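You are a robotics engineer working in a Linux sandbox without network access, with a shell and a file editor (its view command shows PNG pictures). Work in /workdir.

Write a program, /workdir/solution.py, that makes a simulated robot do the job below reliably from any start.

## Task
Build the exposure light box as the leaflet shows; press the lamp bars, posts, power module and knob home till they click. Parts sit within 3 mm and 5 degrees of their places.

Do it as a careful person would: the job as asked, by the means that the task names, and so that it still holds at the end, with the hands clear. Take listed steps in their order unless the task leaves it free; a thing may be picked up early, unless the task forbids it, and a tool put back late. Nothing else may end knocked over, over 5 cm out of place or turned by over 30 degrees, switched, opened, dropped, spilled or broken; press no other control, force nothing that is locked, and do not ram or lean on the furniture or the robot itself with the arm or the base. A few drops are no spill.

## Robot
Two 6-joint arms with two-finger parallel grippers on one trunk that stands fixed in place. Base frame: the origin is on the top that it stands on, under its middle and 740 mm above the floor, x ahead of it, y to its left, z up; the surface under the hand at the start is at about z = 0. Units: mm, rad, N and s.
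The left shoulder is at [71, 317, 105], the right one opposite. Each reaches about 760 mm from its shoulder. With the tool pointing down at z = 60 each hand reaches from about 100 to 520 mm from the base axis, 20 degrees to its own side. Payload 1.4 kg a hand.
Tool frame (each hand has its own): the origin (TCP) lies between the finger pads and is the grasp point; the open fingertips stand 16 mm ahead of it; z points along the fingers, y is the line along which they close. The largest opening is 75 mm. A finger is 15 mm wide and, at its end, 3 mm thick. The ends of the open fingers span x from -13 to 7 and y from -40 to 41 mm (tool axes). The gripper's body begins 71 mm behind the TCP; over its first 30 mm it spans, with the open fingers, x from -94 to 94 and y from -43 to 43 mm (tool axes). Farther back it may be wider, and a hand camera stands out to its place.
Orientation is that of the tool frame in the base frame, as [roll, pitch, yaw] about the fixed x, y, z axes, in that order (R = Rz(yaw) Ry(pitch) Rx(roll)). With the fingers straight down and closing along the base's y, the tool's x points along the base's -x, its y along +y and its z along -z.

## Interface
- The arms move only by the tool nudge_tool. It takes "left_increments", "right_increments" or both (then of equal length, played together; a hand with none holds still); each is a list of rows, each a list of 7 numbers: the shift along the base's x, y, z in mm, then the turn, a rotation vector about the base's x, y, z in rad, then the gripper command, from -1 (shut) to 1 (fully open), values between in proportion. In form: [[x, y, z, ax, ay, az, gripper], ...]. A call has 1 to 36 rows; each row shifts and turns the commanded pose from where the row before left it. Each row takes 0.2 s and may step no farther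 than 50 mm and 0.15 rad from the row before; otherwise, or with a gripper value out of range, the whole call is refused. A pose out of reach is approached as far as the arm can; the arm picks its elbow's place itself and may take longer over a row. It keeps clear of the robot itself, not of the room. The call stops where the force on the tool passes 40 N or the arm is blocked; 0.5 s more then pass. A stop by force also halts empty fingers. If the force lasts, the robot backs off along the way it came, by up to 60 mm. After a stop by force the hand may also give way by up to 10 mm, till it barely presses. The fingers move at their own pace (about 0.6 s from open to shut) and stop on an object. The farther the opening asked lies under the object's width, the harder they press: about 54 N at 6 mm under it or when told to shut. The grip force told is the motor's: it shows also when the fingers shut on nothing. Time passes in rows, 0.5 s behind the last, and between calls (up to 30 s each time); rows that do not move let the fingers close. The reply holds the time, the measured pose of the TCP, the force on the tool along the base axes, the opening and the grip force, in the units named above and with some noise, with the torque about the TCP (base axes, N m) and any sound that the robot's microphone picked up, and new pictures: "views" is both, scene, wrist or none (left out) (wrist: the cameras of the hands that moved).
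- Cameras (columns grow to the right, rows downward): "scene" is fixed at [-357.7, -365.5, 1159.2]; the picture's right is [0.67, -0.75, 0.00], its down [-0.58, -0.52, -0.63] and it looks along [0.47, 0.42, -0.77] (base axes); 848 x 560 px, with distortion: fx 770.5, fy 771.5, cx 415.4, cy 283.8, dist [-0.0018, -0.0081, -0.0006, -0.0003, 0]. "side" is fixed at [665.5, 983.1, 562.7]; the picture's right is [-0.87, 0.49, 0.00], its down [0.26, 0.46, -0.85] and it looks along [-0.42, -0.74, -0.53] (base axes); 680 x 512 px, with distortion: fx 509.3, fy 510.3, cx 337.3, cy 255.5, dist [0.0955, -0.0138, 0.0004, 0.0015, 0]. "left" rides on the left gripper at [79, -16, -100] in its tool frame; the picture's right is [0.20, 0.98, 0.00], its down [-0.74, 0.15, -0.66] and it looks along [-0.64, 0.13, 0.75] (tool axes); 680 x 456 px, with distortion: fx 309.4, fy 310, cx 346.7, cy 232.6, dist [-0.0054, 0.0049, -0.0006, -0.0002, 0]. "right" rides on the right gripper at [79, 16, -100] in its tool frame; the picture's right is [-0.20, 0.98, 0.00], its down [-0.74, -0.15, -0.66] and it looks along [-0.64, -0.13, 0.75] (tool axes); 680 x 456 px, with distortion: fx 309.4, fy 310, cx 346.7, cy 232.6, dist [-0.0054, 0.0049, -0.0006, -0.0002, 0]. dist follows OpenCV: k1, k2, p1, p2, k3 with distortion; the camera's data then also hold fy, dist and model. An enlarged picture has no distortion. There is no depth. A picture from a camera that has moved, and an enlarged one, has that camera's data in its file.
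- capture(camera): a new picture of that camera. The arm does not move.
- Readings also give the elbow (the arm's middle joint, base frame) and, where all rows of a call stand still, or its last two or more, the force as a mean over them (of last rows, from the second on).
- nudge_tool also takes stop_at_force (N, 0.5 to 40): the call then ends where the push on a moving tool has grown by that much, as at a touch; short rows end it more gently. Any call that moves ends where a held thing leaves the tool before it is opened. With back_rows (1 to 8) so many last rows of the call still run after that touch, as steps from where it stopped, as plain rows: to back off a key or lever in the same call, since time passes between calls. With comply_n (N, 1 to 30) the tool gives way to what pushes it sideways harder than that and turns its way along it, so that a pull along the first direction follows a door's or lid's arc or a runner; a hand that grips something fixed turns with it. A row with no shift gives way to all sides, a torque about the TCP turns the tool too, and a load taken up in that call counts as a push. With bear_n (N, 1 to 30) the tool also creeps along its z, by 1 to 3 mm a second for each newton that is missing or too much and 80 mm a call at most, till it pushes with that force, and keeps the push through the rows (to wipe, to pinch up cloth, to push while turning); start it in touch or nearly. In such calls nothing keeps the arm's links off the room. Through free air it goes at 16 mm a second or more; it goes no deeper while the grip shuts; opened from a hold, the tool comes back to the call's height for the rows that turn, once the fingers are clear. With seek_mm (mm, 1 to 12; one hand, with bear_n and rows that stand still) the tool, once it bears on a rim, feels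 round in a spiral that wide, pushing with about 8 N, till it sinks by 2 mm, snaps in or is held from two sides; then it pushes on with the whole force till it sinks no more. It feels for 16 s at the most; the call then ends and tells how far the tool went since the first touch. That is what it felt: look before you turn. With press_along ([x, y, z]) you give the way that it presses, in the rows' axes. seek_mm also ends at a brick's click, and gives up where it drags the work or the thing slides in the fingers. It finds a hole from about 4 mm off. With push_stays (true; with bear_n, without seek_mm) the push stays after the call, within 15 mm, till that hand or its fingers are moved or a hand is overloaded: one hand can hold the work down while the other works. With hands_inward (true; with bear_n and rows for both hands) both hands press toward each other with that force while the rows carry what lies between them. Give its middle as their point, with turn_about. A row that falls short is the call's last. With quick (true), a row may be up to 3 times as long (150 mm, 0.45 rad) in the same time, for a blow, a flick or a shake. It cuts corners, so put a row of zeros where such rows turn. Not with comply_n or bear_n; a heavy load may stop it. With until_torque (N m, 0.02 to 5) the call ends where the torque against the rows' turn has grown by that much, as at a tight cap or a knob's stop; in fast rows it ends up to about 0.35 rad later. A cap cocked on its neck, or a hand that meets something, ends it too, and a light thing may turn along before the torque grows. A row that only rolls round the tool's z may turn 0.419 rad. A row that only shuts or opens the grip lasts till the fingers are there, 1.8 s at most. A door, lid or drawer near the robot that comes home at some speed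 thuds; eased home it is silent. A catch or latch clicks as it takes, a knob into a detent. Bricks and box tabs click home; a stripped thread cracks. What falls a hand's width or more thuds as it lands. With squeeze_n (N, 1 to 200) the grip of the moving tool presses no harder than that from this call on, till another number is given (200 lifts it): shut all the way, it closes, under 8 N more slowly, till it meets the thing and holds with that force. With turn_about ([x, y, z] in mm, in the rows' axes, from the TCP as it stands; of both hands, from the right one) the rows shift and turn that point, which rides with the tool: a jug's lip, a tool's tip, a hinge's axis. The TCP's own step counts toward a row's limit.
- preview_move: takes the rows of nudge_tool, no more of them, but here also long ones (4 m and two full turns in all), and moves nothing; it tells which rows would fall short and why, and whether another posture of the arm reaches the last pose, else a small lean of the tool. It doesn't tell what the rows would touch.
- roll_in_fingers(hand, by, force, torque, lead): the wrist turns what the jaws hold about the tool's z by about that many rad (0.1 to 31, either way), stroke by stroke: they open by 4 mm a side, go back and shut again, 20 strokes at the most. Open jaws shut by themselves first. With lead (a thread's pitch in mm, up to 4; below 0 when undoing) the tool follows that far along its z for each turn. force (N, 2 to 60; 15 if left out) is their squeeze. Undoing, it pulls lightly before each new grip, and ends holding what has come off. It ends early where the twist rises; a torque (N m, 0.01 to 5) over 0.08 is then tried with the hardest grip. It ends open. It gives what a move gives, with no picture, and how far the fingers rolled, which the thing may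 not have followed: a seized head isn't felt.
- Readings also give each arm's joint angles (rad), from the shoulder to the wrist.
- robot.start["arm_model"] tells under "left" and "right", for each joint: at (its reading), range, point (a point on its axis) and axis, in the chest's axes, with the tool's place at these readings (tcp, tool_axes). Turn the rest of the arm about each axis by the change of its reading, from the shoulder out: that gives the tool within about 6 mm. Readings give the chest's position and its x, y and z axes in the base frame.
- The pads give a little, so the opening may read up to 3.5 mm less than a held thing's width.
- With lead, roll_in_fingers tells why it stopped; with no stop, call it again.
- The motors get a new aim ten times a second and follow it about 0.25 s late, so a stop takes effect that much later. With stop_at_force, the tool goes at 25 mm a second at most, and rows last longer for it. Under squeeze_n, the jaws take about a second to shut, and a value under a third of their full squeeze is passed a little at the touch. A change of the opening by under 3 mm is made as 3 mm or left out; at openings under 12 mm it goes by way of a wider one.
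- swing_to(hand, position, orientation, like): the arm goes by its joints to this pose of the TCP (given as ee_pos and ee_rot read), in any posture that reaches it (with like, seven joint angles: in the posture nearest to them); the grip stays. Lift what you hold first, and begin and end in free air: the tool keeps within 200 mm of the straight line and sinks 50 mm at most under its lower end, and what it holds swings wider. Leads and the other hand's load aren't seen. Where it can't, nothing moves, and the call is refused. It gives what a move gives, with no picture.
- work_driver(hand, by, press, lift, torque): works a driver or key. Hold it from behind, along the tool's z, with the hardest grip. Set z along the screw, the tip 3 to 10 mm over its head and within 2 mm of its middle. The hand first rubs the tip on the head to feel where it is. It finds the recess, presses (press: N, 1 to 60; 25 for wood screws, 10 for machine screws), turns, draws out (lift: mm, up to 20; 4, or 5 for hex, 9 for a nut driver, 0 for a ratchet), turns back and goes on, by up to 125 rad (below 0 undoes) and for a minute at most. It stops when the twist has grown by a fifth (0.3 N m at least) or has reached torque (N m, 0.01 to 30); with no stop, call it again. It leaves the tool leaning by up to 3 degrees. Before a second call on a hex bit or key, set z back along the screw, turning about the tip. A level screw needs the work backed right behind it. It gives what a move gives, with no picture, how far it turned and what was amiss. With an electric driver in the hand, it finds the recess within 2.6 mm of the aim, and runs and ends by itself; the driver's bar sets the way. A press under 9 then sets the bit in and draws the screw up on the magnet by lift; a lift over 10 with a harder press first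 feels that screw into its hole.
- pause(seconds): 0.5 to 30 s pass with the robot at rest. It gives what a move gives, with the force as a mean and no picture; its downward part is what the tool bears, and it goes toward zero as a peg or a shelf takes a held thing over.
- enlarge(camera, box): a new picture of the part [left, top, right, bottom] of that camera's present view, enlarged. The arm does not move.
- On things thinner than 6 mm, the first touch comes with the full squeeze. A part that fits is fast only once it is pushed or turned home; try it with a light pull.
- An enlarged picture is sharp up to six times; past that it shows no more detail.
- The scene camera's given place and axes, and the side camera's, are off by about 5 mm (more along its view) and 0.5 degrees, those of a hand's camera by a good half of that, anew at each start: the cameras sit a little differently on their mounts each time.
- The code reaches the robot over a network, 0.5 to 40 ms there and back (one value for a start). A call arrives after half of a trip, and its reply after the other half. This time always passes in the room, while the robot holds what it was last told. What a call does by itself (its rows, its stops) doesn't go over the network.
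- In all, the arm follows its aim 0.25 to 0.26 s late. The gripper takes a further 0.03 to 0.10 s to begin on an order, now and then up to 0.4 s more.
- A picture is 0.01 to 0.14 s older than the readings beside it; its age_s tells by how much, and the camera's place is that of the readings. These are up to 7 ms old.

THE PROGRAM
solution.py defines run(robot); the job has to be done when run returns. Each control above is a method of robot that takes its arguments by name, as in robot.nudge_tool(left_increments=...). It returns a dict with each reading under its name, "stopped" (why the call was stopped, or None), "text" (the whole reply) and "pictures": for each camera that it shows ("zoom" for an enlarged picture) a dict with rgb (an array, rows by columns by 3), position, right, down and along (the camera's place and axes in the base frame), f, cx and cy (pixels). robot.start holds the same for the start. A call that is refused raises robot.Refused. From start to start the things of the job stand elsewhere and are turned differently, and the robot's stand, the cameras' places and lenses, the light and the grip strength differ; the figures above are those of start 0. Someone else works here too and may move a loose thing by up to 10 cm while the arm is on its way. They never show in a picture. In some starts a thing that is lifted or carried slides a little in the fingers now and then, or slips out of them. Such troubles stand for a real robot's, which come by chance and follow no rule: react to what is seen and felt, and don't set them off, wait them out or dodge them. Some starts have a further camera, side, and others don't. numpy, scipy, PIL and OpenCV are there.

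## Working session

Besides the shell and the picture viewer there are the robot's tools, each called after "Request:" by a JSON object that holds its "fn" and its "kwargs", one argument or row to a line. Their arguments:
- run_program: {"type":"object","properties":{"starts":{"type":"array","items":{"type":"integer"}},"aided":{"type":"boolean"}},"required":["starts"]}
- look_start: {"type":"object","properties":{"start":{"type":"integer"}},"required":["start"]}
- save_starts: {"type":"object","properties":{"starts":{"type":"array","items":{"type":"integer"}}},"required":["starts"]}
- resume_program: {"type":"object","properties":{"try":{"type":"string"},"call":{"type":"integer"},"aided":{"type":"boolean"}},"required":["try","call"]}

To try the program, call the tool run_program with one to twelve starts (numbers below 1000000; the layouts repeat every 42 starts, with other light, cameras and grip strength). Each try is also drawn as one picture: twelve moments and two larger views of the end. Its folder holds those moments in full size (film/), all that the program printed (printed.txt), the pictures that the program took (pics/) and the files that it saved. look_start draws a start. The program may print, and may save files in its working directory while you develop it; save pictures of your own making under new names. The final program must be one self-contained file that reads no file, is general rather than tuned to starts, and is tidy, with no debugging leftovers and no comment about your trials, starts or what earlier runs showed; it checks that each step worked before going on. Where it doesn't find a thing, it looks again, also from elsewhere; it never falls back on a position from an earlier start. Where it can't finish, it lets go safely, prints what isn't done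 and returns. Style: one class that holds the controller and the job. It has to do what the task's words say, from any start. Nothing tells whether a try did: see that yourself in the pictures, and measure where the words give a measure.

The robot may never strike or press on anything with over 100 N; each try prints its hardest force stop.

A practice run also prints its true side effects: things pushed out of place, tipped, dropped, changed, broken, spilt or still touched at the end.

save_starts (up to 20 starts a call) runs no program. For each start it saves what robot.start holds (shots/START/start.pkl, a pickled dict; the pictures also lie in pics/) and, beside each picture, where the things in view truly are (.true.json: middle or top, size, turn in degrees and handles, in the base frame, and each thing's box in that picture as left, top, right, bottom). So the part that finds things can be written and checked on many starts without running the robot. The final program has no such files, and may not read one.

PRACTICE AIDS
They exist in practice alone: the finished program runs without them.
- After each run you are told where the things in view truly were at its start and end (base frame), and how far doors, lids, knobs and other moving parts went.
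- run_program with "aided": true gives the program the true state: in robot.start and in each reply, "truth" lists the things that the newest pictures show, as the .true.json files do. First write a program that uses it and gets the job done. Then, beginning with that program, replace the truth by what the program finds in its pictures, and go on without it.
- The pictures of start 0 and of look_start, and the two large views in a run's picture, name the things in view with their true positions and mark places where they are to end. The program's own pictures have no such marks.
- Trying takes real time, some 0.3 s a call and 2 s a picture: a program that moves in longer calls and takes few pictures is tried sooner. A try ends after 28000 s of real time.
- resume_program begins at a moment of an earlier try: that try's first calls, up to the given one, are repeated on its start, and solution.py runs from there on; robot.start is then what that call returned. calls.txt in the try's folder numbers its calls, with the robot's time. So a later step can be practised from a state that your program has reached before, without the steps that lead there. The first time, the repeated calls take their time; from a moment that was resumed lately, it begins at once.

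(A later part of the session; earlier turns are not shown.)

```bash
cd /workdir && cat src/o_find.py src/p_plan.py
```

```text
    # ------------------------------------------------------------ finding the parts

    def vacant(self, form, T, overlap=0.0):
        """Whether a shape at pose T is on the table, with no more than a share of it in anything that is known."""
        P = carry(T, skin(form.boxes, 12, -2))
        inside = body_distance(P[:, None], 0, self.bodies()) < np.where(P[:, 2] > ground(P) + 1, -0.5, -6)
        return box_distance(T[:3, 3] * (1, 1, 0), np.array(TABLE)) < 1 and inside.mean() <= overlap

    def search(self, sort, plan, shots):
        """Gives poses to the parts of a sort that have none, as far as the shots show them."""
        missing = [part for part in self.parts if part.kind is sort and part.pose is None]
        guesses = [laid(sort, T) for rest in sort.rests * bool(missing)
                   for score, T in sweep(plan, sort.form, rest, len(sort.seats) + 2, np.pi) if score > 0.45]
        fits = [examine(sort.form, T, shots, self.bodies(), ROUGHLY) for T in guesses if self.vacant(sort.form, T)]
        for fit in sorted(fits, key=credit, reverse=True):
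            if missing and convincing(fit) and self.vacant(sort.form, fit.pose):
                missing.pop().pose = fit.pose
                trace('found', sort.name, fit.share, fit.colour, fit.amount, fit.pose[:3, 3], fit.pose[2, :3])

    def search_rack(self, rack, plan, shots):
        """Finds a filled rack, and so its parts. Tells whether it did."""
        form, boxes, members = rack
        guesses = (shifted(T, EZ * ground(T[:3, 3])) for _, T in sweep(plan, form, np.eye(4), 60))
        for T in itertools.islice((T for T in guesses if self.vacant(form, T)), 10):
            fit = examine(form, T, shots, self.bodies(), (6, 6, 1.5, 0.005, 0.005, 0.04))
            trace('rack', fit.share, fit.colour, fit.pose[:3, 3])
            if convincing(fit) and fit.colour > 0.62:
                self.fixtures.append((fit.pose, boxes))
                for sort, at in members:
                    next(p for p in self.parts if p.kind is sort and p.pose is None).pose = fit.pose @ pose(at)
                return True
        return False

    def survey(self):
        """Learns the robot's errors and finds the parts. Till then the hands keep above them all."""
        self.headroom = 70
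        shots, racks = self.calibrate(), kit_racks(self.kinds)
        for _ in range(3):
            shots = self.scan(shots + self.overview(), self.table_points(), 10)
            plan = plan_view(shots, (0, -130), (720, 380), 4)
            racked = [sort.name for rack in racks for sort, _ in rack[2]]
            for sort in self.kinds[::-1]:
                if sort.name not in racked:
                    self.search(sort, plan, shots)
            racks, shots = [rack for rack in racks if not self.search_rack(rack, plan, shots)], []
            if all(part.pose is not None for part in self.parts):
                break
        self.headroom = 0

    def make_out(self, sort, shots, middle, half):
        """Fits of a part that may lie any way in an area of the table, the best first."""
        bodies, colour, plan = self.bodies(), sort.form.paints[0][0], plan_view(shots, middle, half, 4)
        alike = [(p.pose, np.array([box])) for p in self.parts if p.pose is not None
                 for name, box in p.kind.form.paints if name == colour] + [(self.stand, MAST)]
        level = sorted((found for rest in sort.rests for found in sweep(plan, sort.form, rest, 6, np.pi)),
                       key=lambda found: -found[0])
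        level = [T for T in (laid(sort, T) for _, T in level) if self.vacant(sort.form, T)][:3]
        anyhow = rummage(sort, shots, bodies, alike, middle, half, self.random)
        guesses = [*level, *distinct(sort, anyhow, 3, 4), *distinct(sort, anyhow, 4, 35)[1:]]
        fits = [refine(sort, T, shots, bodies) for T in guesses]
        trace('make out', sort.name, len(shots), [(round(f.share, 2), round(f.evidence), carry(f.pose, sort.middle).round().tolist()) for f in fits])
        return sorted((fit for fit in fits if self.vacant(sort.form, fit.pose, 0.2)), key=credit, reverse=True)

    def study(self, part, T):
        """Looks from all sides at what seems to be a part at pose T, and gives the part its pose if it is."""
        sort, middle = part.kind, carry(T, part.kind.middle)
        shots = self.surround(part, carry(T, skin(sort.hull[:4], 70, 22)), 3)
        for best in self.make_out(sort, shots, middle[:2], [40 + 0.5 * np.ptp(sort.skin)] * 2)[:1]:
            fits = [refine(sort, guess, shots, self.bodies()) for guess in alikes(sort, best.pose)]
            fit = max([best, *fits], key=credit)
            trace('study', [round(f.evidence) for f in fits], fit.share, fit.colour, fit.views, fit.pose[2, :3], 'true', off(self, sort, fit.pose))
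            if convincing(fit):
                part.pose, part.studied = fit.pose, True

    def find(self, part):
        """Looks for a part, first round where it last was, and then all over the table."""
        sort, areas = part.kind, [((0, -130), (720, 380))] * 2
        part.last, part.pose, part.seen_by = part.last if part.pose is None else part.pose, None, None
        if part.last is not None:
            areas[:0] = [(carry(part.last, sort.middle)[:2], [r + 0.5 * np.ptp(sort.skin)] * 2) for r in (105, 220)]
        self.headroom = 65
        for middle, half in areas:
            points = self.table_points()
            points = points[(np.abs(points[:, :2] - middle) < half).all(1)]
            shots = self.surround(part, points, 3) if half[0] < 700 else self.scan(self.overview(), points, 9)
            leads = [fit.pose for fit in self.make_out(sort, shots, middle, half)]
            for T in distinct(sort, np.reshape(leads, (-1, 4, 4)), 2, 35):
                self.study(part, T)
                if part.pose is not None:
                    self.headroom = 0
                    return
        raise RuntimeError(f'a {sort.name} was not found')

    # ------------------------------------------------------------ planning

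    def relays(self, sort, part, count):
        """Random free and level places where a part can be set down to be taken anew."""
        spots = skin([solid(0, -170, 0, 0, 1200, 420)], 20)[::2]
        far = np.min([np.linalg.norm(spots - carry(self.stand, foot), axis=1) for foot in ARM_FOOT.values()], 0)
        central, found = np.linalg.norm(spots - self.stand[:3, 3], axis=1), []
        for x, y, _ in self.random.permutation(spots[(far > 170) & (far < 560) & (central > 150)]):
            if len(found) >= count:
                break
            rest = sort.rests[self.random.integers(len(sort.rests)) * (self.random.random() < 0.4)]
            T = flat(x, y, 0, self.random.uniform(0, 2 * np.pi)) @ rest
            P = carry(T, skin(sort.hull, 22, 6))
            under = ground(P)
            if np.ptp(under) == 0 and under[0] < PLATE_TOP:
                P[:, 2] = under[0] + 12
                if body_distance(P[None], 0, self.bodies(part)[2:])[0] > 14:
                    found.append(shifted(T, EZ * under[0]))
        return found

    def stops(self, sort, parts, seat, relays, twists):
        """The poses at which a hand may take or put a part on its way, with what each costs.

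        Each belongs to a place, of which 0 is the seat. With a twist, the fingers meet the part askew and right it.
        """
        found = []

        def add(place, T, rise, take=np.inf, put=np.inf, part=None, twist=np.zeros(3)):
            found.extend(Record(place=place, pose=T @ turn, seat=seat @ turn, rise=rise, take=take, put=put,
                                part=part, twist=twist) for turn in sort.turns)

        for tilt in sort.tilts:
            add(0, tilted(sort, shifted(seat, EZ * sort.entry), EX, tilt), 6, put=25 * tilt + 0.5 * (tilt > 0))
        for (k, part), (roll, yaw) in itertools.product(enumerate(parts, 1), twists):
            if not (yaw and sort.heavy):
                add(k, part.pose, 22, take=25 * abs(roll) + 14 * abs(yaw), part=part, twist=np.array([roll, 0, yaw]))
        for k, T in enumerate(relays, 1 + len(parts)):
            add(k, T, 15, take=0, put=4 + 2 * (T[2, 2] < 0.7))
        return found

    def reach_costs(self, arm, stops, grasps, widths):
        """For each stop and grasp, the cost of the arm's posture, and how far the hand stays above the ground.

        Postures like those in which something went wrong cost more.
        """
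        tools = np.array([tools_at(s.pose, grasps, s.twist) for s in stops])
        rise, floor = np.array([(s.rise, min(ground(s.pose[:3, 3]), s.pose[2, 3])) for s in stops]).T
        room, twist = self.solve(arm, tools)[1], np.array([s.twist for s in stops])
        i, j = np.nonzero(room > 0.025)
        raised, up, height = tools[i, j], tools[i, j, 2], np.zeros(room.shape)
        raised[:, 2, 3] += rise[i]
        room[i, j] = np.minimum(room[i, j], self.solve(arm, raised)[1])
        balls = up[:, :3] @ HAND[:, :3].T + np.outer(up[:, 1] * opening_for(widths[j], twist[i]) / 2, HAND[:, 4])
        height[i, j] = (balls - HAND[:, 3]).min(1, initial=60) + up[:, 3] - floor[i]
        failed = sum(np.exp(-(((tools - T) / (0.45, 0.45, 0.45, 25)) ** 2).sum((2, 3))) for T in arm.setbacks)
        cost = 0.15 / (np.abs(room) + 0.1) + 0.6 * (1 + tools[..., 2, 2]) + 1.5 * failed ** 2
        return np.where(room > 0.025, cost, np.inf), height

    def plan(self, sort, seat, holder=None):
        """The next move of the cheapest way to bring a part of a sort to its seat; a part once taken goes first.

        Gives the arm, its grasp, the stop to take the part at (None if the holder has it already), and either the stop
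        to put it at or a meeting with the other hand. Gives None if there is no way.
        """
        parts = [p for p in self.parts if p.kind is sort and p.pose is not None and p.seat is None and not holder]
        groups = [[p for p in parts if (p is self.in_work) == begun] for begun in (True, False)]
        moves = (planner(sort, seat, group, holder) for group in ([[]] if holder else filter(None, groups))
                 for planner in (self.plan_by_table, self.plan_by_air))
        return next(filter(None, moves), None)

    def plan_by_table(self, sort, seat, parts, holder):
        """Plans a way straight to the seat, or by way of relays on the table."""
        arms, grasps, widths, costs = list(self.arms.values()), sort.grasps, sort.widths, sort.costs
        mover = holder.part if holder else parts[0] if len(parts) == 1 else None
        if holder:
            grasps, widths, costs = np.r_[grasps, [inv(holder.hold)]], np.r_[widths, holder.width], np.r_[costs, np.inf]
        for count, twists, enough in ((0, TWISTS[:1], 8), (60, TWISTS, 25), (200, TWISTS, 99)):
            stops = self.stops(sort, parts, seat, self.relays(sort, mover, count * sort.stands), twists)
            place, take, put = np.array([(s.place, s.take, s.put) for s in stops]).T
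            reach, clear = np.concatenate([[self.reach_costs(arm, stops[i:i + 50], grasps, widths) for arm in arms]
                                           for i in range(0, len(stops), 50)], 2).swapaxes(0, 1)
            a, s, g = np.nonzero((reach < np.inf) & (clear > 0.3))
            reach, clear, place = reach[a, s, g], clear[a, s, g], place[s].astype(int)
            checked = np.zeros(len(reach), bool)
            while True:
                cost = reach + np.where(clear > 0.3, 1.5 / (np.abs(clear) + 0.5), np.inf)
                to_go = np.r_[0, np.full(len(stops), np.inf)]
                for _ in range(4):
                    putting, holding = cost + put[s] + to_go[place], np.full((2, len(grasps)), np.inf)
                    np.minimum.at(holding, (a, g), putting)
                    taking = cost + take[s] + costs[g] + holding[a, g]
                    np.minimum.at(to_go, place, taking)
                first = (a == arms.index(holder)) & (g == len(grasps) - 1) if holder else place <= len(parts)
                totals = np.where(first, putting if holder else taking, np.inf)
                if totals.min(initial=np.inf) > enough:
                    break
                way = [totals.argmin()]
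                while place[way[-1]]:
                    last = way[-1]
                    if len(way) % 2 == bool(holder):
                        way.append(np.where(place == place[last], taking, np.inf).argmin())
                    else:
                        way.append(np.where((a == a[last]) & (g == g[last]), putting, np.inf).argmin())
                k = next((k for k in way if not checked[k]), None)
                if k is None:
                    trace('plan', sort.name, totals.min(), [(arms[a[k]].name, stops[s[k]].pose[:3, 3].round().tolist(), round(np.degrees(np.arccos(-(stops[s[k]].pose @ grasps[g[k]])[2, 2].clip(-1, 1)))), round(clear[k], 1), round(stops[s[k]].put, 1) if stops[s[k]].part is None else stops[s[k]].twist.tolist()) for k in way])
                    return Record(arm=arms[a[way[0]]], take=None if holder else stops[s[way[0]]],
                                  put=stops[s[way[not holder]]], grasp=grasps[g[way[0]]], width=widths[g[way[0]]])
                row = np.flatnonzero((a == a[k]) & (s == s[k]))
                clear[row], checked[row] = self.hand_room(arms[a[k]], stops[s[k]], mover,
                                                          grasps[g[row]], widths[g[row]]), True
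        return None

    def plan_by_air(self, sort, seat, parts, holder):
        """Plans a way on which one hand passes the part to the other, and perhaps gets it back."""
        grasps = (sort.turns[:, None] @ sort.grasps).reshape(-1, 4, 4)
        widths, costs = np.tile([sort.widths, sort.costs], len(sort.turns))
        stops, mover = self.stops(sort, parts, seat, [], TWISTS)[::len(sort.turns)], holder.part if holder else None
        taking, putting, options = {}, {}, []
        for arm in self.arms.values():
            reach, clear = self.reach_costs(arm, stops, grasps, widths)
            for stop, row, some in zip(stops, clear, (reach < np.inf) & (clear > 0.3)):
                row[some] = self.hand_room(arm, stop, mover, grasps[some], widths[some])
            cost = reach + np.where(clear > 0.3, 1.5 / (np.abs(clear) + 0.5), np.inf) + costs
            taking[arm.name] = cost + [[stop.take] for stop in stops]
            putting[arm.name] = (cost + [[stop.put] for stop in stops]).min(0)

        def pick(cost):
            return [g for g in np.argsort(cost + 3 * self.random.random(len(cost)))[:24] if cost[g] < np.inf]

        for arm in [holder] if holder else self.arms.values():
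            first, last = taking[arm.name], putting[arm.name]
            starts = [(first[:, g].min(), stops[first[:, g].argmin()], grasps[g], widths[g]) for g in pick(first.min(0))]
            starts += [(0, None, inv(arm.hold), arm.width)] if holder else []
            onward = np.min([putting[self.other(arm).name]]
                            + [costs + passing_costs(grasps[g], widths[g], grasps, widths) + last[g]
                               for g in pick(last) * bool(starts)], 0)
            for cost, stop, grasp, width in starts:
                total = cost + passing_costs(grasp, width, grasps, widths) + onward
                options += [(total[g], Record(arm=arm, take=stop, put=None, grasp=grasp, width=width), g)
                            for g in pick(total)[:4]]
        for total, move, g in sorted(options, key=lambda option: option[0]):
            move.meeting = self.meeting(move, sort, mover, grasps[g], widths[g])
            if move.meeting:
                trace('plan air', sort.name, total, move.arm.name, [(carry(G, PAD).round().tolist(), G[:3, 2].round(1).tolist()) for G in (move.grasp, grasps[g])], move.take and move.take.twist, move.meeting.joints)
                return move
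        return None

    def meeting(self, move, sort, mover, grasp, width):
        """The posture in which the hand of a move best offers its part to a grasp of the other hand, if any."""
        giver, taker, bodies = move.arm, self.other(move.arm), self.bodies(mover)
        q = self.random.uniform((0, -0.6, -0.9, -1.2, -1.3, -1.8), (1.5, 1.1, 1.2, 1.35, 1.3, 1.8), (40000, 6))
        q[:, 0] *= -SIDE[giver.name]
        q = q[box_distance(tool_pose(giver.name, q)[:, :3, 3], np.array(MEETING_ROOM)) < 0]
        offers = self.tool(giver, q)
        tools = offers @ inv(move.grasp) @ grasp
        (p, room), before = self.solve(taker, tools), self.solve(taker, tools @ pose(-EZ * 80))
        after = self.solve(giver, offers @ pose(-EZ * 80))
        room = np.min([room, before[1], after[1], *[(wrist_radius(r) - 90) / 200 for r in (before[0], after[0])]], 0)
        cost = 0.3 / room.clip(0.01) + 0.6 * (offers + tools)[:, 2, 2] + offers[:, 2, 3] / 100
        few = np.argsort(cost)[:300]
        P, r, _ = self.balls(giver, q[few], move.width + PLAY)
        Q, links = self.balls(taker, p[few], width + PLAY)[0], slice(len(HAND), None)
        clear = np.min([self.clearance(giver, q[few], move.width, bodies, carry(inv(move.grasp), sort.skin), True),
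                        self.clearance(giver, after[0][few], move.width, bodies, alone=True),
                        self.clearance(taker, before[0][few], width, bodies, alone=True),
                        self.clearance(taker, p[few], width, bodies, alone=True),
                        ball_distance(P[:, links], r[links], Q, r), ball_distance(Q[:, links], r[links], P, r)], 0)
        few = few[(clear > 25) & (room[few] > 0.08)]
        return Record(joints=q[few[0]], grasp=grasp, width=width) if len(few) else None

    def hand_room(self, arm, stop, mover, grasps, widths):
        """How far an arm stays from everything when it comes down to a stop and opens its fingers, for each grasp."""
        bodies, least = self.bodies(stop.part, mover), np.full(len(grasps), 60.0)
        sunk, above = pose(stop.seat[:3, 3], stop.pose[:3, :3]), shifted(stop.pose, EZ * 45)
        for T, width in itertools.product([stop.pose, above] + [sunk] * (stop.place == 0), np.unique(widths)):
            some = widths == width
            q, room = self.solve(arm, tools_at(T, grasps[some], stop.twist))
            clear = self.clearance(arm, q, opening_for(width, stop.twist), bodies, alone=True)
            least[some] = np.minimum(least[some], np.where(room > 0.025, clear, 60 if T is above else -99))
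        return least
```

```bash
cd /workdir && cat src/q_handle.py src/r_fit.py src/s_job.py
```

```text
    # ------------------------------------------------------------ taking and putting

    def eased(self, arm, T):
        """The tool pose T, leant just so far that it is well within reach."""
        axis = unit(np.cross(T[:3, 3] - carry(arm.stand, ARM_FOOT[arm.name]), EZ))
        angles = np.array(sorted(np.linspace(-0.6, 0.6, 121), key=abs))
        options = np.array([turned(T, np.r_[0, 0, 0, axis * angle], carry(T, PAD)) for angle in angles])
        return options[np.argmax(np.minimum(self.solve(arm, options)[1], 0.015))]

    def rise(self, arm, height, pace=15):
        self.straight(arm, shifted(self.tool(arm), EZ * height), pace)

    def come_over(self, arm, T, height, out=EZ):
        """Brings the tool from anywhere to a height above a pose, or out from it in another direction."""
        self.travel(arm, self.solve(arm, self.eased(arm, shifted(T, out * height)))[0])

    def inspect(self, arm, part, T):
        """Looks at a part closely from near the tool pose T, and corrects its pose. Tells whether that is sure."""
        sort, near = part.kind, self.solve(arm, self.eased(arm, shifted(T, EZ * 70)))[0]
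        points = carry(part.pose, skin(sort.hull, 30, 6))

        def worth(q, seen, sight):
            far = np.linalg.norm(sight.mean(1), axis=1)
            return seen.mean(1) ** 3 / np.maximum(far, 200) * np.exp(-np.linalg.norm(q - near, axis=1))

        self.post(arm, self.vantage(arm, points[::len(points) // 40 + 1], worth, 30, near, part)[0])
        shots, bodies = self.pictures([arm.name], points, 15), self.bodies(part)
        guesses = [part.pose] if part.studied or len(sort.rests) < 4 or not sort.stands else alikes(sort, part.pose)
        fits = [examine(sort.form, guess, shots, bodies, CLOSELY) for guess in guesses]
        fit = max(fits, key=credit)
        trace('inspect', sort.name, [round(f.evidence) for f in fits], fit.share, fit.colour, fit.views, 'moved', told(motion(part.pose, fit.pose)), 'true', off(self, sort, fit.pose))
        sure = convincing(fit) and fit is fits[0] and (part.studied or fit.pose[2, 2] > 0.8)
        if sure:
            part.pose, part.seen_by = fit.pose, arm
        return sure

    def relocate(self, arm, part, T):
        """Looks at a part from near the tool pose T, and looks for it if it doesn't lie as expected."""
        if not self.inspect(arm, part, T):
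            self.find(part)

    def widest(self, arm, part, q, least):
        """The opening, of some mm over the least, that keeps the fingers clear of all but the part."""
        room = lambda opening: min(self.clearance(arm, q[None], opening, self.bodies(part), alone=True)[0], 3)
        return max(np.minimum(least + np.arange(8, -1, -2), FULL_OPEN), key=room)

    def straddle(self, arm, part, T, out):
        """Brings the open fingers round a part to the tool pose T from one direction, corrected by a last look."""
        height, pad, trim = self.depth(part, T, out), carry(T, PAD), np.zeros(3)
        self.come_over(arm, T, height + 27, out)
        self.settle(arm, shifted(T, out * (height + 12)), out=out)
        fit = self.sight(arm, part)
        if not convincing(fit):
            raise RuntimeError(f'the {part.kind.name} is not where it was')
        seen = self.eye(arm.name) @ fit.seen[arm.name] if arm.name in fit.seen else fit.pose
        moved = carry(seen @ inv(part.pose), pad) - pad
        T = shifted(T, moved - 0.5 * out * (moved @ out))
        for _ in range(4):
            self.settle(arm, shifted(T, trim + out * (height + 5)), (0.5,), out)
            self.straight(arm, shifted(T, trim), 6, force=0)
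            miss = carry(self.tool(arm), PAD) - carry(T, PAD)
            trace('at grasp', miss)
            if miss @ out < 5:
                return
            trim += np.cross(np.cross(out, self.random.normal(size=3) * 0.7 - 0.4 * miss.clip(-3, 3)), out)
            self.straight(arm, shifted(T, out * (height + 10)), rest=0, force=0)
        raise RuntimeError(f'the fingers do not get round the {part.kind.name}')

    def grip(self, arm, part, T, how, twist=np.zeros(3), out=EZ):
        """Shuts the fingers on a part at the tool pose T; how holds the grasp and its width.

        Fingers that can get only their very tips on it, or meet a heavy part askew, bear down so as not to ride over it.
        """
        opening = self.widest(arm, part, self.solve(arm, T)[0], opening_for(how.width, twist))
        self.fingers(arm, opening, 1)
        self.straddle(arm, part, T, out)
        if twist.any() and part.kind.heavy:
            self.bear(arm, 4)
        elif min(box_distance(carry(how.grasp, PAD), box) for box in part.kind.hull) > 1:
            self.bear(arm, 2)
        self.fingers(arm, 0, 6, squeeze_n=200)
        trace('shut', arm.opening, told(motion(T, self.tool(arm))))
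        if arm.lead.any():
            self.bear(arm, 0)
        if not max(how.width - 4, 1.5) < arm.opening < how.width + 2 + 20 * np.linalg.norm(twist):
            self.fingers(arm, opening, 4)
            self.straight(arm, shifted(T, out * (self.depth(part, T, out) + 15)), 8)
            raise RuntimeError(f'the fingers missed the {part.kind.name}')
        arm.part, arm.width, arm.grasp, self.in_work, part.studied = part, how.width, how.grasp, part, False
        arm.hold = arm.lie = inv(how.grasp)

    def take(self, move):
        """Grips a part and lifts it."""
        arm, part, twist = move.arm, move.take.part, move.take.twist
        arm.source, part.seen_by = move.take, None
        self.grip(arm, part, tools_at(move.take.pose, move.grasp[None], twist)[0], move, twist)
        if part.kind.heavy and (twist.any() or np.abs(carry(move.grasp, PAD)[:2]).min() > 1):
            arm.hold = inv(self.tool(arm)) @ move.take.pose
            return self.haul(arm)
        self.rise(arm, move.take.rise, 8)
        self.rise(arm, 25)
        self.sight_hold(arm)

    def hand_over(self, giver, meeting):
        """Passes the held part to the other hand in the air."""
        taker, part = self.other(giver), giver.part
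        self.travel(giver, meeting.joints, rest=2)
        self.watch(taker, part)
        self.sight_hold(giver)
        T, taker.source = part.pose @ meeting.grasp, giver.source
        self.grip(taker, part, T, meeting, out=-T[:3, 2])
        self.let_go(giver, -self.tool(giver)[:3, 2], 25)
        self.sight_hold(taker)

    def haul(self, arm):
        """Slides a part that is too heavy for the grip on it to where it can be taken better, and lets go."""
        sort, tool, bodies = arm.part.kind, self.tool(arm), self.bodies(arm.part)[2:]
        slide = lambda d: np.array([turned(tool, d * share, carry(tool, PAD)) for share in np.linspace(0, 1, 10)])
        outline, grasps = skin(sort.hull, 12), (sort.turns[:, None] @ sort.grasps).reshape(-1, 4, 4)

        def cost(d):
            (q, room), poses = self.solve(arm, slide(d)), slide(d) @ arm.hold
            P = np.array([carry(T, outline) for T in poses])
            clear = self.clearance(arm, q, arm.opening, bodies), body_distance(P, 0, bodies, 5.0)
            if (room[1:].min() < 0.015 or np.diff(ground(P).max(1)).max() > 0
                    or any(c.min() < min(c[0], 5) - 0.5 for c in clear)):
                return np.inf
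            q, room = self.solve(arm, poses[-1] @ grasps)
            room = np.minimum(room, self.solve(arm, shifted(poses[-1], EZ * 25) @ grasps)[1]) - 0.05
            costs = np.tile(sort.costs, len(sort.turns)) + 0.15 / (room.clip(0) + 0.1) - 20 * room.clip(None, 0)
            few = np.argsort(costs)[:12]
            clear = self.clearance(arm, q[few], opening_for(arm.width), bodies, alone=True)
            return (costs[few] + 3 / clear.clip(0.5)).min() + abs(d[5])

        best = np.inf, np.zeros(6)
        for scale in np.geomspace(1.3, 0.2, 400):
            d = best[1] + scale * self.random.normal(size=6) * (50, 50, 0, 0, 0, 0.25)
            best = min(best, (cost(d), d), key=lambda option: option[0])
        trace('haul', told(best[1]), best[0])
        self.follow(arm, paced(arm.name, self.solve(arm, slide(best[1]))[0], 5), force=0.5)
        self.release(arm, at_rest(sort, self.tool(arm) @ arm.hold))

    def depth(self, part, T, out):
        """How far the fingertips of a tool at T have to go out of the way to be clear of a part."""
        P = carry(part.pose, part.kind.skin) - carry(T, PAD)
        return (P[np.linalg.norm(np.cross(P, out), axis=1) < 36] @ out).max(initial=0) + 7

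    def sight(self, arm, part, learn=False):
        """Measures the pose of a part from where the hands are, and may refit the arm there. Gives the fit."""
        self.send(arm, [arm.aim])
        shots = self.pictures(SIDE, carry(part.pose, part.kind.skin), 35)
        fit = examine(part.kind.form, part.pose, shots, self.bodies(part), CLOSELY)
        trace('sight', fit.share, fit.colour, fit.views, 'reg', [s.note for s in shots], 'moved', told(motion(part.pose, fit.pose)), 'sd', told(fit.doubt), 'true', off(self, part.kind, fit.pose))
        for shot in shots:
            if learn and shot.name == arm.name and shot.evidence > 40:
                self.refit(arm, shot.pose, shot.doubt @ shot.doubt.T, shot.spot)
        return fit

    def watch(self, arm, part):
        """Posts a free hand where its camera sees the part in the other hand, and from a new side."""
        points = carry(part.pose, skin(part.kind.hull[:1], 999))
        points = np.vstack([points + EZ * 3, points - EZ * 20])
        others = unit([points.mean(0) - self.eye(name)[:3, 3] for name in self.cameras if name != arm.name])

        def worth(q, seen, sight):
            far, line = np.linalg.norm(sight.mean(1), axis=1), unit(sight.mean(1))
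            apart = np.linalg.norm(np.cross(line[:, None], others), axis=2).min(1)
            return seen.mean(1) ** 3 * np.minimum(apart, 0.5) * np.clip(-line[:, 2], 0, 0.55) / (abs(far - 380) + 600)

        self.post(arm, self.vantage(arm, points, worth, 55, of=part, alone=False)[0])

    def sight_hold(self, arm):
        """Measures where the held part is, and how it lies in the fingers."""
        part, fits = arm.part, []
        self.send(arm, [arm.aim])
        shots = self.pictures(SIDE, carry(part.pose, part.kind.skin), 45)
        mount = inv(self.tool(arm)) @ self.eye(arm.name)
        tool = next((shot.pose @ inv(mount) for shot in shots if shot.name == arm.name), self.tool(arm))
        grasp = arm.lie @ arm.grasp @ pose(PAD)
        square = np.r_[-EY * grasp[:3, 3], np.cross(grasp[:3, 1], EY) * (not part.kind.heavy)]
        guess = tool @ turned(arm.lie, square, grasp[:3, 3])
        askew = min(0.00025 * np.ptp(part.kind.skin[:, 1:], axis=0).max(), 0.02)
        for slide in (1.5, 4, 9):
            spread = (slide, 0.7, slide, askew, 0.022 * slide, min(2 * askew, 0.015))
            fits.append(examine(part.kind.form, guess, shots, self.bodies(part), spread, tool @ pose(PAD), arm.name))
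            if fits[-1].share > 0.85:
                break
        fit = max(fits, key=lambda fit: fit.amount * (fit.share - 0.25))
        trace('hold', arm.opening, [round(f.share, 2) for f in fits], fit.colour, fit.views, 'reg', [s.note for s in shots], 'moved', told(motion(part.pose, fit.pose)), 'sd', told(fit.doubt), 'true', off(self, part.kind, fit.pose))
        if not convincing(fit, held=True):
            raise RuntimeError(f'the {part.kind.name} is not made out in the fingers')
        part.pose, arm.hold = fit.pose, inv(self.tool(arm)) @ fit.pose
        arm.lie = mount @ fit.seen[arm.name] if arm.name in fit.seen else arm.hold

    def let_go(self, arm, out, beyond):
        """Opens the fingers and draws them off the part in one direction, and so far beyond it."""
        part, arm.part = arm.part, None
        self.fingers(arm, self.widest(arm, part, self.joints(arm), opening_for(arm.width)), 4, squeeze_n=200)
        tool = self.tool(arm)
        self.straight(arm, shifted(tool, out * (self.depth(part, tool, out) + beyond)), 8)

    def release(self, arm, T):
        """Lets go of the part, which stays at pose T, and draws the fingers up along their faces."""
        self.bear(arm, 0)
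        arm.part.pose, across = T, self.tool(arm)[:3, 1]
        self.let_go(arm, unit(EZ - across * across[2]), 5)
        self.rise(arm, 25)

    def put_down(self, arm, stop):
        """Sets the held part down on the table."""
        part, T = arm.part, stop.pose @ inv(arm.hold)
        self.come_over(arm, T, 25)
        self.settle(arm, shifted(T, EZ * 8), (1,))
        self.straight(arm, shifted(T, -EZ * 2), 4, force=0)
        self.release(arm, at_rest(part.kind, part.pose))

    def lay_aside(self, arm):
        """Puts the held part back where it was taken, or else wherever the hand can best set it down."""
        sort, grasp = arm.part.kind, (inv(arm.hold)[None], np.array([arm.width]))
        others = [stop for stop in self.stops(sort, [], np.eye(4), self.relays(sort, arm.part, 80), []) if stop.place]
        room = lambda stop: min(self.hand_room(arm, stop, arm.part, *grasp)[0], 0)
        self.put_down(arm, max([arm.source, *others], key=room))

    # ------------------------------------------------------------ fitting

    def hover(self, arm, stop):
        """Holds the part just over its seat, and measures it there till it is where it was taken to be."""
        part = arm.part
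        for _ in range(3):
            self.settle(arm, shifted(stop.pose, EZ * HOVER) @ inv(arm.hold), (0.7, 0.4))
            before = part.pose
            self.sight_hold(arm)
            if np.abs(carry(before, part.kind.sole) - carry(part.pose, part.kind.sole)).max() < 1.5:
                break

    def enter(self, arm, stop, loose):
        """Sets the held part lightly on the mouth of its seat, again and again till it sinks in.

        A loose grip lets a part that has to come aslant lie flat there.
        """
        part, sort, trim, seen = arm.part, arm.part.kind, np.zeros(3), 0
        sunk = lambda: (carry(stop.pose, sort.sole) - carry(part.pose, sort.sole))[:, 2].min()
        self.come_over(arm, stop.pose @ inv(arm.hold), 25)
        self.watch(self.other(arm), part)
        self.sight_hold(arm)
        for attempt in range(10):
            if attempt >= seen:
                self.hover(arm, stop)
                seen = attempt + 4 * (sort.clicks and not loose)
            aim = shifted(stop.pose, np.r_[self.random.normal(size=2) * 0.1 * attempt, 0])
            T = shifted(aim, trim) @ inv(arm.hold)
            self.settle(arm, shifted(T, EZ * HOVER), (0.3,))
            self.straight(arm, shifted(T, -EZ * (sort.bite + 3)), 3, force=0)
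            trim += 0.3 * np.clip(aim[:3, 3] - part.pose[:3, 3], -2, 2) * (1, 1, 0)
            trace('land', attempt, told(motion(stop.pose, part.pose)), sunk(), arm.force)
            if loose:
                self.fingers(arm, 0, squeeze_n=4)
                self.follow(arm, [true_joints(arm.goal, arm.error)] * 4, force=2.5)
                trace('  loose', told(motion(stop.pose, part.pose)), sunk())
            elif not sort.clicks:
                self.sight_hold(arm)
                trace('  seen', told(motion(stop.pose, part.pose)), sunk())
            if sunk() > sort.bite:
                return
            if loose:
                self.bear(arm, 0)
                self.fingers(arm, 0, squeeze_n=200)
            self.straight(arm, shifted(T, EZ * (HOVER + 6 * (not sort.clicks))), 10, rest=0, force=0)
        raise RuntimeError(f'the {sort.name} does not go into its seat')

    def lower(self, arm, seat, force):
        """Takes a part that has entered its seat down to the bottom; once it is well in, with a light grip."""
        part = arm.part
        begin, way = pose(part.pose[:3, 3], seat[:3, :3]) @ inv(arm.hold), part.pose[2, 3] - seat[2, 3] + 1
        for top, bottom in ((0, 18), (18, way)) if way > 20 else ((0, way),):
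            if top:
                self.fingers(arm, 0, squeeze_n=5)
            depths = np.linspace(top, bottom, int(abs(bottom - top) / 8) + 2)
            q = self.solve(arm, np.array([self.eased(arm, shifted(begin, -EZ * d)) for d in depths]))[0]
            self.follow(arm, paced(arm.name, [q[0] if top else self.joints(arm), *q], 5), force=force)
            trace('lowered', told(motion(seat, part.pose)), arm.force, arm.opening)
        if part.pose[2, 3] - seat[2, 3] > 20:
            self.bear(arm, 0)
            raise RuntimeError(f'the {part.kind.name} sticks on its way down')

    def press(self, arm):
        """Pushes down ever harder, as far as the arm can, till a click is heard. Tells whether it was."""
        q = self.joints(arm)
        for force in np.unique(np.minimum(np.arange(8, 37, 4), 0.31 / np.abs(press_lead(q)).max())):
            if 'snap' in self.heard:
                break
            try:
                self.follow(arm, [q] * 3, rest=2, force=force)
            except RuntimeError as trouble:
                print(f'Pressing no harder: {trouble}')
                break
            trace('  press', force, told(motion(self.tool(arm, q), self.tool(arm))), arm.force, self.heard)
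        self.follow(arm, [q] * 5, force=1)
        return 'snap' in self.heard

    def centre(self, arm, seat):
        """Sets a part that has play in its seat down anew till it lies in the middle."""
        trim = np.zeros(3)
        for _ in range(5):
            miss = (arm.part.pose - seat)[:3, 3] * (1, 1, 0)
            trace('centre', miss)
            if np.linalg.norm(miss) < 0.8:
                break
            trim -= 0.6 * miss.clip(-2, 2)
            T = shifted(seat, trim) @ inv(arm.hold)
            self.straight(arm, shifted(T, EZ * 4), 3, rest=0, force=0)
            self.straight(arm, shifted(T, -EZ * 1.5), 3, force=0)

    def tamp(self, part):
        """Presses a part that lies in its seat home with shut fingertips. Tells whether it clicked."""
        top = carry(part.pose, EZ * part.kind.skin[:, 2].max())
        leans = self.random.normal(size=(3000, 3)) * (0.2, 0.2, 0)
        spins = about(2, self.random.uniform(-np.pi, np.pi, len(leans))) @ rot(EY * np.pi)
        tools = np.array([pose(top - R @ TIP, R) for R in Rotation.from_rotvec(leans).as_matrix() @ spins])

        def best(arm):
            q, room = self.solve(arm, tools)
            cost = 0.15 / (room.clip(-0.09) + 0.1) + 4 * (leans ** 2).sum(1) + 100 * np.abs(press_lead(q)).max(1)
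            few = np.argsort(cost)[:100]
            cost = cost[few] + 3 / self.clearance(arm, q[few], 0, self.bodies(part), alone=True).clip(0.01)
            return cost.min(), arm, tools[few[cost.argmin()]]

        _, arm, T = min(map(best, self.arms.values()), key=lambda option: option[0])
        self.fingers(arm, 0, 4)
        self.come_over(arm, T, 25)
        self.settle(arm, shifted(T, EZ * 8))
        self.straight(arm, shifted(T, -EZ * 3), 3, force=0)
        trace('tamp', arm.name, told(motion(T, self.tool(arm))), np.degrees(np.arccos(-T[2, 2])))
        clicked = self.press(arm)
        self.bear(arm, 0)
        self.rise(arm, 30, 8)
        return clicked

    def insert(self, arm, stop):
        """Fits the held part into its seat, lets go, and checks that it sits there."""
        part, sort, self.heard = arm.part, arm.part.kind, ''
        loose = sort.clicks and stop.pose[2, 2] < np.cos(0.05)
        self.enter(arm, stop, loose)
        if sort.floats:
            self.lower(arm, stop.seat, 0)
            self.centre(arm, stop.seat)
        elif not loose:
            self.lower(arm, stop.seat, 1)
            if sort.clicks:
                self.press(arm)
        self.release(arm, stop.seat)
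        fit, clicked = self.sight(arm, part, learn=True), 'snap' in self.heard
        trace('SEATED', sort.name, clicked, told(motion(stop.seat, fit.pose)))
        if convincing(fit) and lies_in(sort, fit.pose, stop.seat):
            part.pose = fit.pose
        elif not (sort.clicks and clicked):
            self.rise(arm, 20)
            self.relocate(arm, part, self.tool(arm))
        home = lies_in(sort, part.pose, stop.seat)
        if sort.clicks:
            home = clicked or home and self.tamp(part)
        if not home:
            raise RuntimeError(f'the {sort.name} did not go home')
        part.pose = part.seat = stop.seat

    # ------------------------------------------------------------ the job

    def advance(self, sort, seat):
        """Does the next thing that brings a part to the seat."""
        holder = next((arm for arm in self.arms.values() if arm.part), None)
        lost = next((part for part in self.parts if part.pose is None and part.kind is sort), None)
        if lost and not holder:
            return self.find(lost)
        move = self.plan(sort, seat, holder)
        if move is None:
            if holder:
                self.lay_aside(holder)
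            else:
                for part in [part for part in self.parts if part.kind is sort and part.seat is None]:
                    self.find(part)
            raise RuntimeError(f'no arm can bring a {sort.name} to its place')
        if not (move.take or move.put):
            return self.hand_over(holder, move.meeting)
        T = (move.take or move.put).pose @ move.grasp
        try:
            if holder:
                (self.put_down if move.put.place else self.insert)(holder, move.put)
            elif move.take.part.seen_by is move.arm:
                self.take(move)
            else:
                self.relocate(move.arm, move.take.part, T)
        except RuntimeError:
            move.arm.setbacks.append(T)
            raise

    def recover(self):
        """Brings the hands into free air after a mishap, and notes what they have lost."""
        self.headroom = 0
        for arm in self.arms.values():
            self.send(arm, [arm.aim] * 3, squeeze_n=200)
            if arm.part and arm.opening < max(arm.width - 8, 0.4 * arm.width):
                part, arm.part = arm.part, None
                part.last, part.pose = part.pose, None
            for _ in range(2):
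                if self.room_for(arm, self.joints(arm)[None], True)[0] < 20 and self.tool(arm)[2, 3] < 190:
                    self.rise(arm, 35)

    def filled(self, sort, seat):
        return any(p.kind is sort and p.seat is not None and np.allclose(p.seat[:, 3], seat[:, 3]) for p in self.parts)

    def fill(self, sort, seat):
        for _ in range(20):
            if self.filled(sort, seat):
                return
            checkpoint(self)
            self.advance(sort, seat)
        raise RuntimeError(f'a {sort.name} gets no nearer to its place')

    def persist(self, tries, step, *details):
        """Does a step, over again after each mishap. Tells whether it got done."""
        for mishaps in range(tries):
            try:
                if mishaps:
                    self.recover()
                step(*details)
                return True
            except Exception as trouble:
                print(f'Mishap: {trouble}')
                trace('MISHAP', repr(trouble) if isinstance(trouble, RuntimeError) else __import__('traceback').format_exc())
        return False

    def withdraw(self):
        """Puts back what the hands still hold, and takes them clear of the work."""
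        self.recover()
        for arm in self.arms.values():
            if arm.part:
                self.put_down(arm, arm.source)
        for arm in sorted(self.arms.values(), key=lambda arm: -self.tool(arm)[2, 3]):
            self.travel(arm, parked(arm.name))

    def build(self):
        """Does the whole job in the leaflet's order, and tells what is left undone."""
        steps = [(sort, seat) for sort in self.kinds for seat in sort.seats]
        ready = self.persist(2, self.find_plate) and self.persist(3, self.survey)
        while ready and steps and self.persist(9, self.fill, *steps[0]):
            steps.pop(0)
            for arm in self.arms.values():
                arm.setbacks.clear()
        if not self.persist(3, self.withdraw):
            print('The hands could not be taken clear.')
        print('Not fitted: ' + ', '.join(sort.name for sort, _ in steps) if steps else 'The light box is built.')
```

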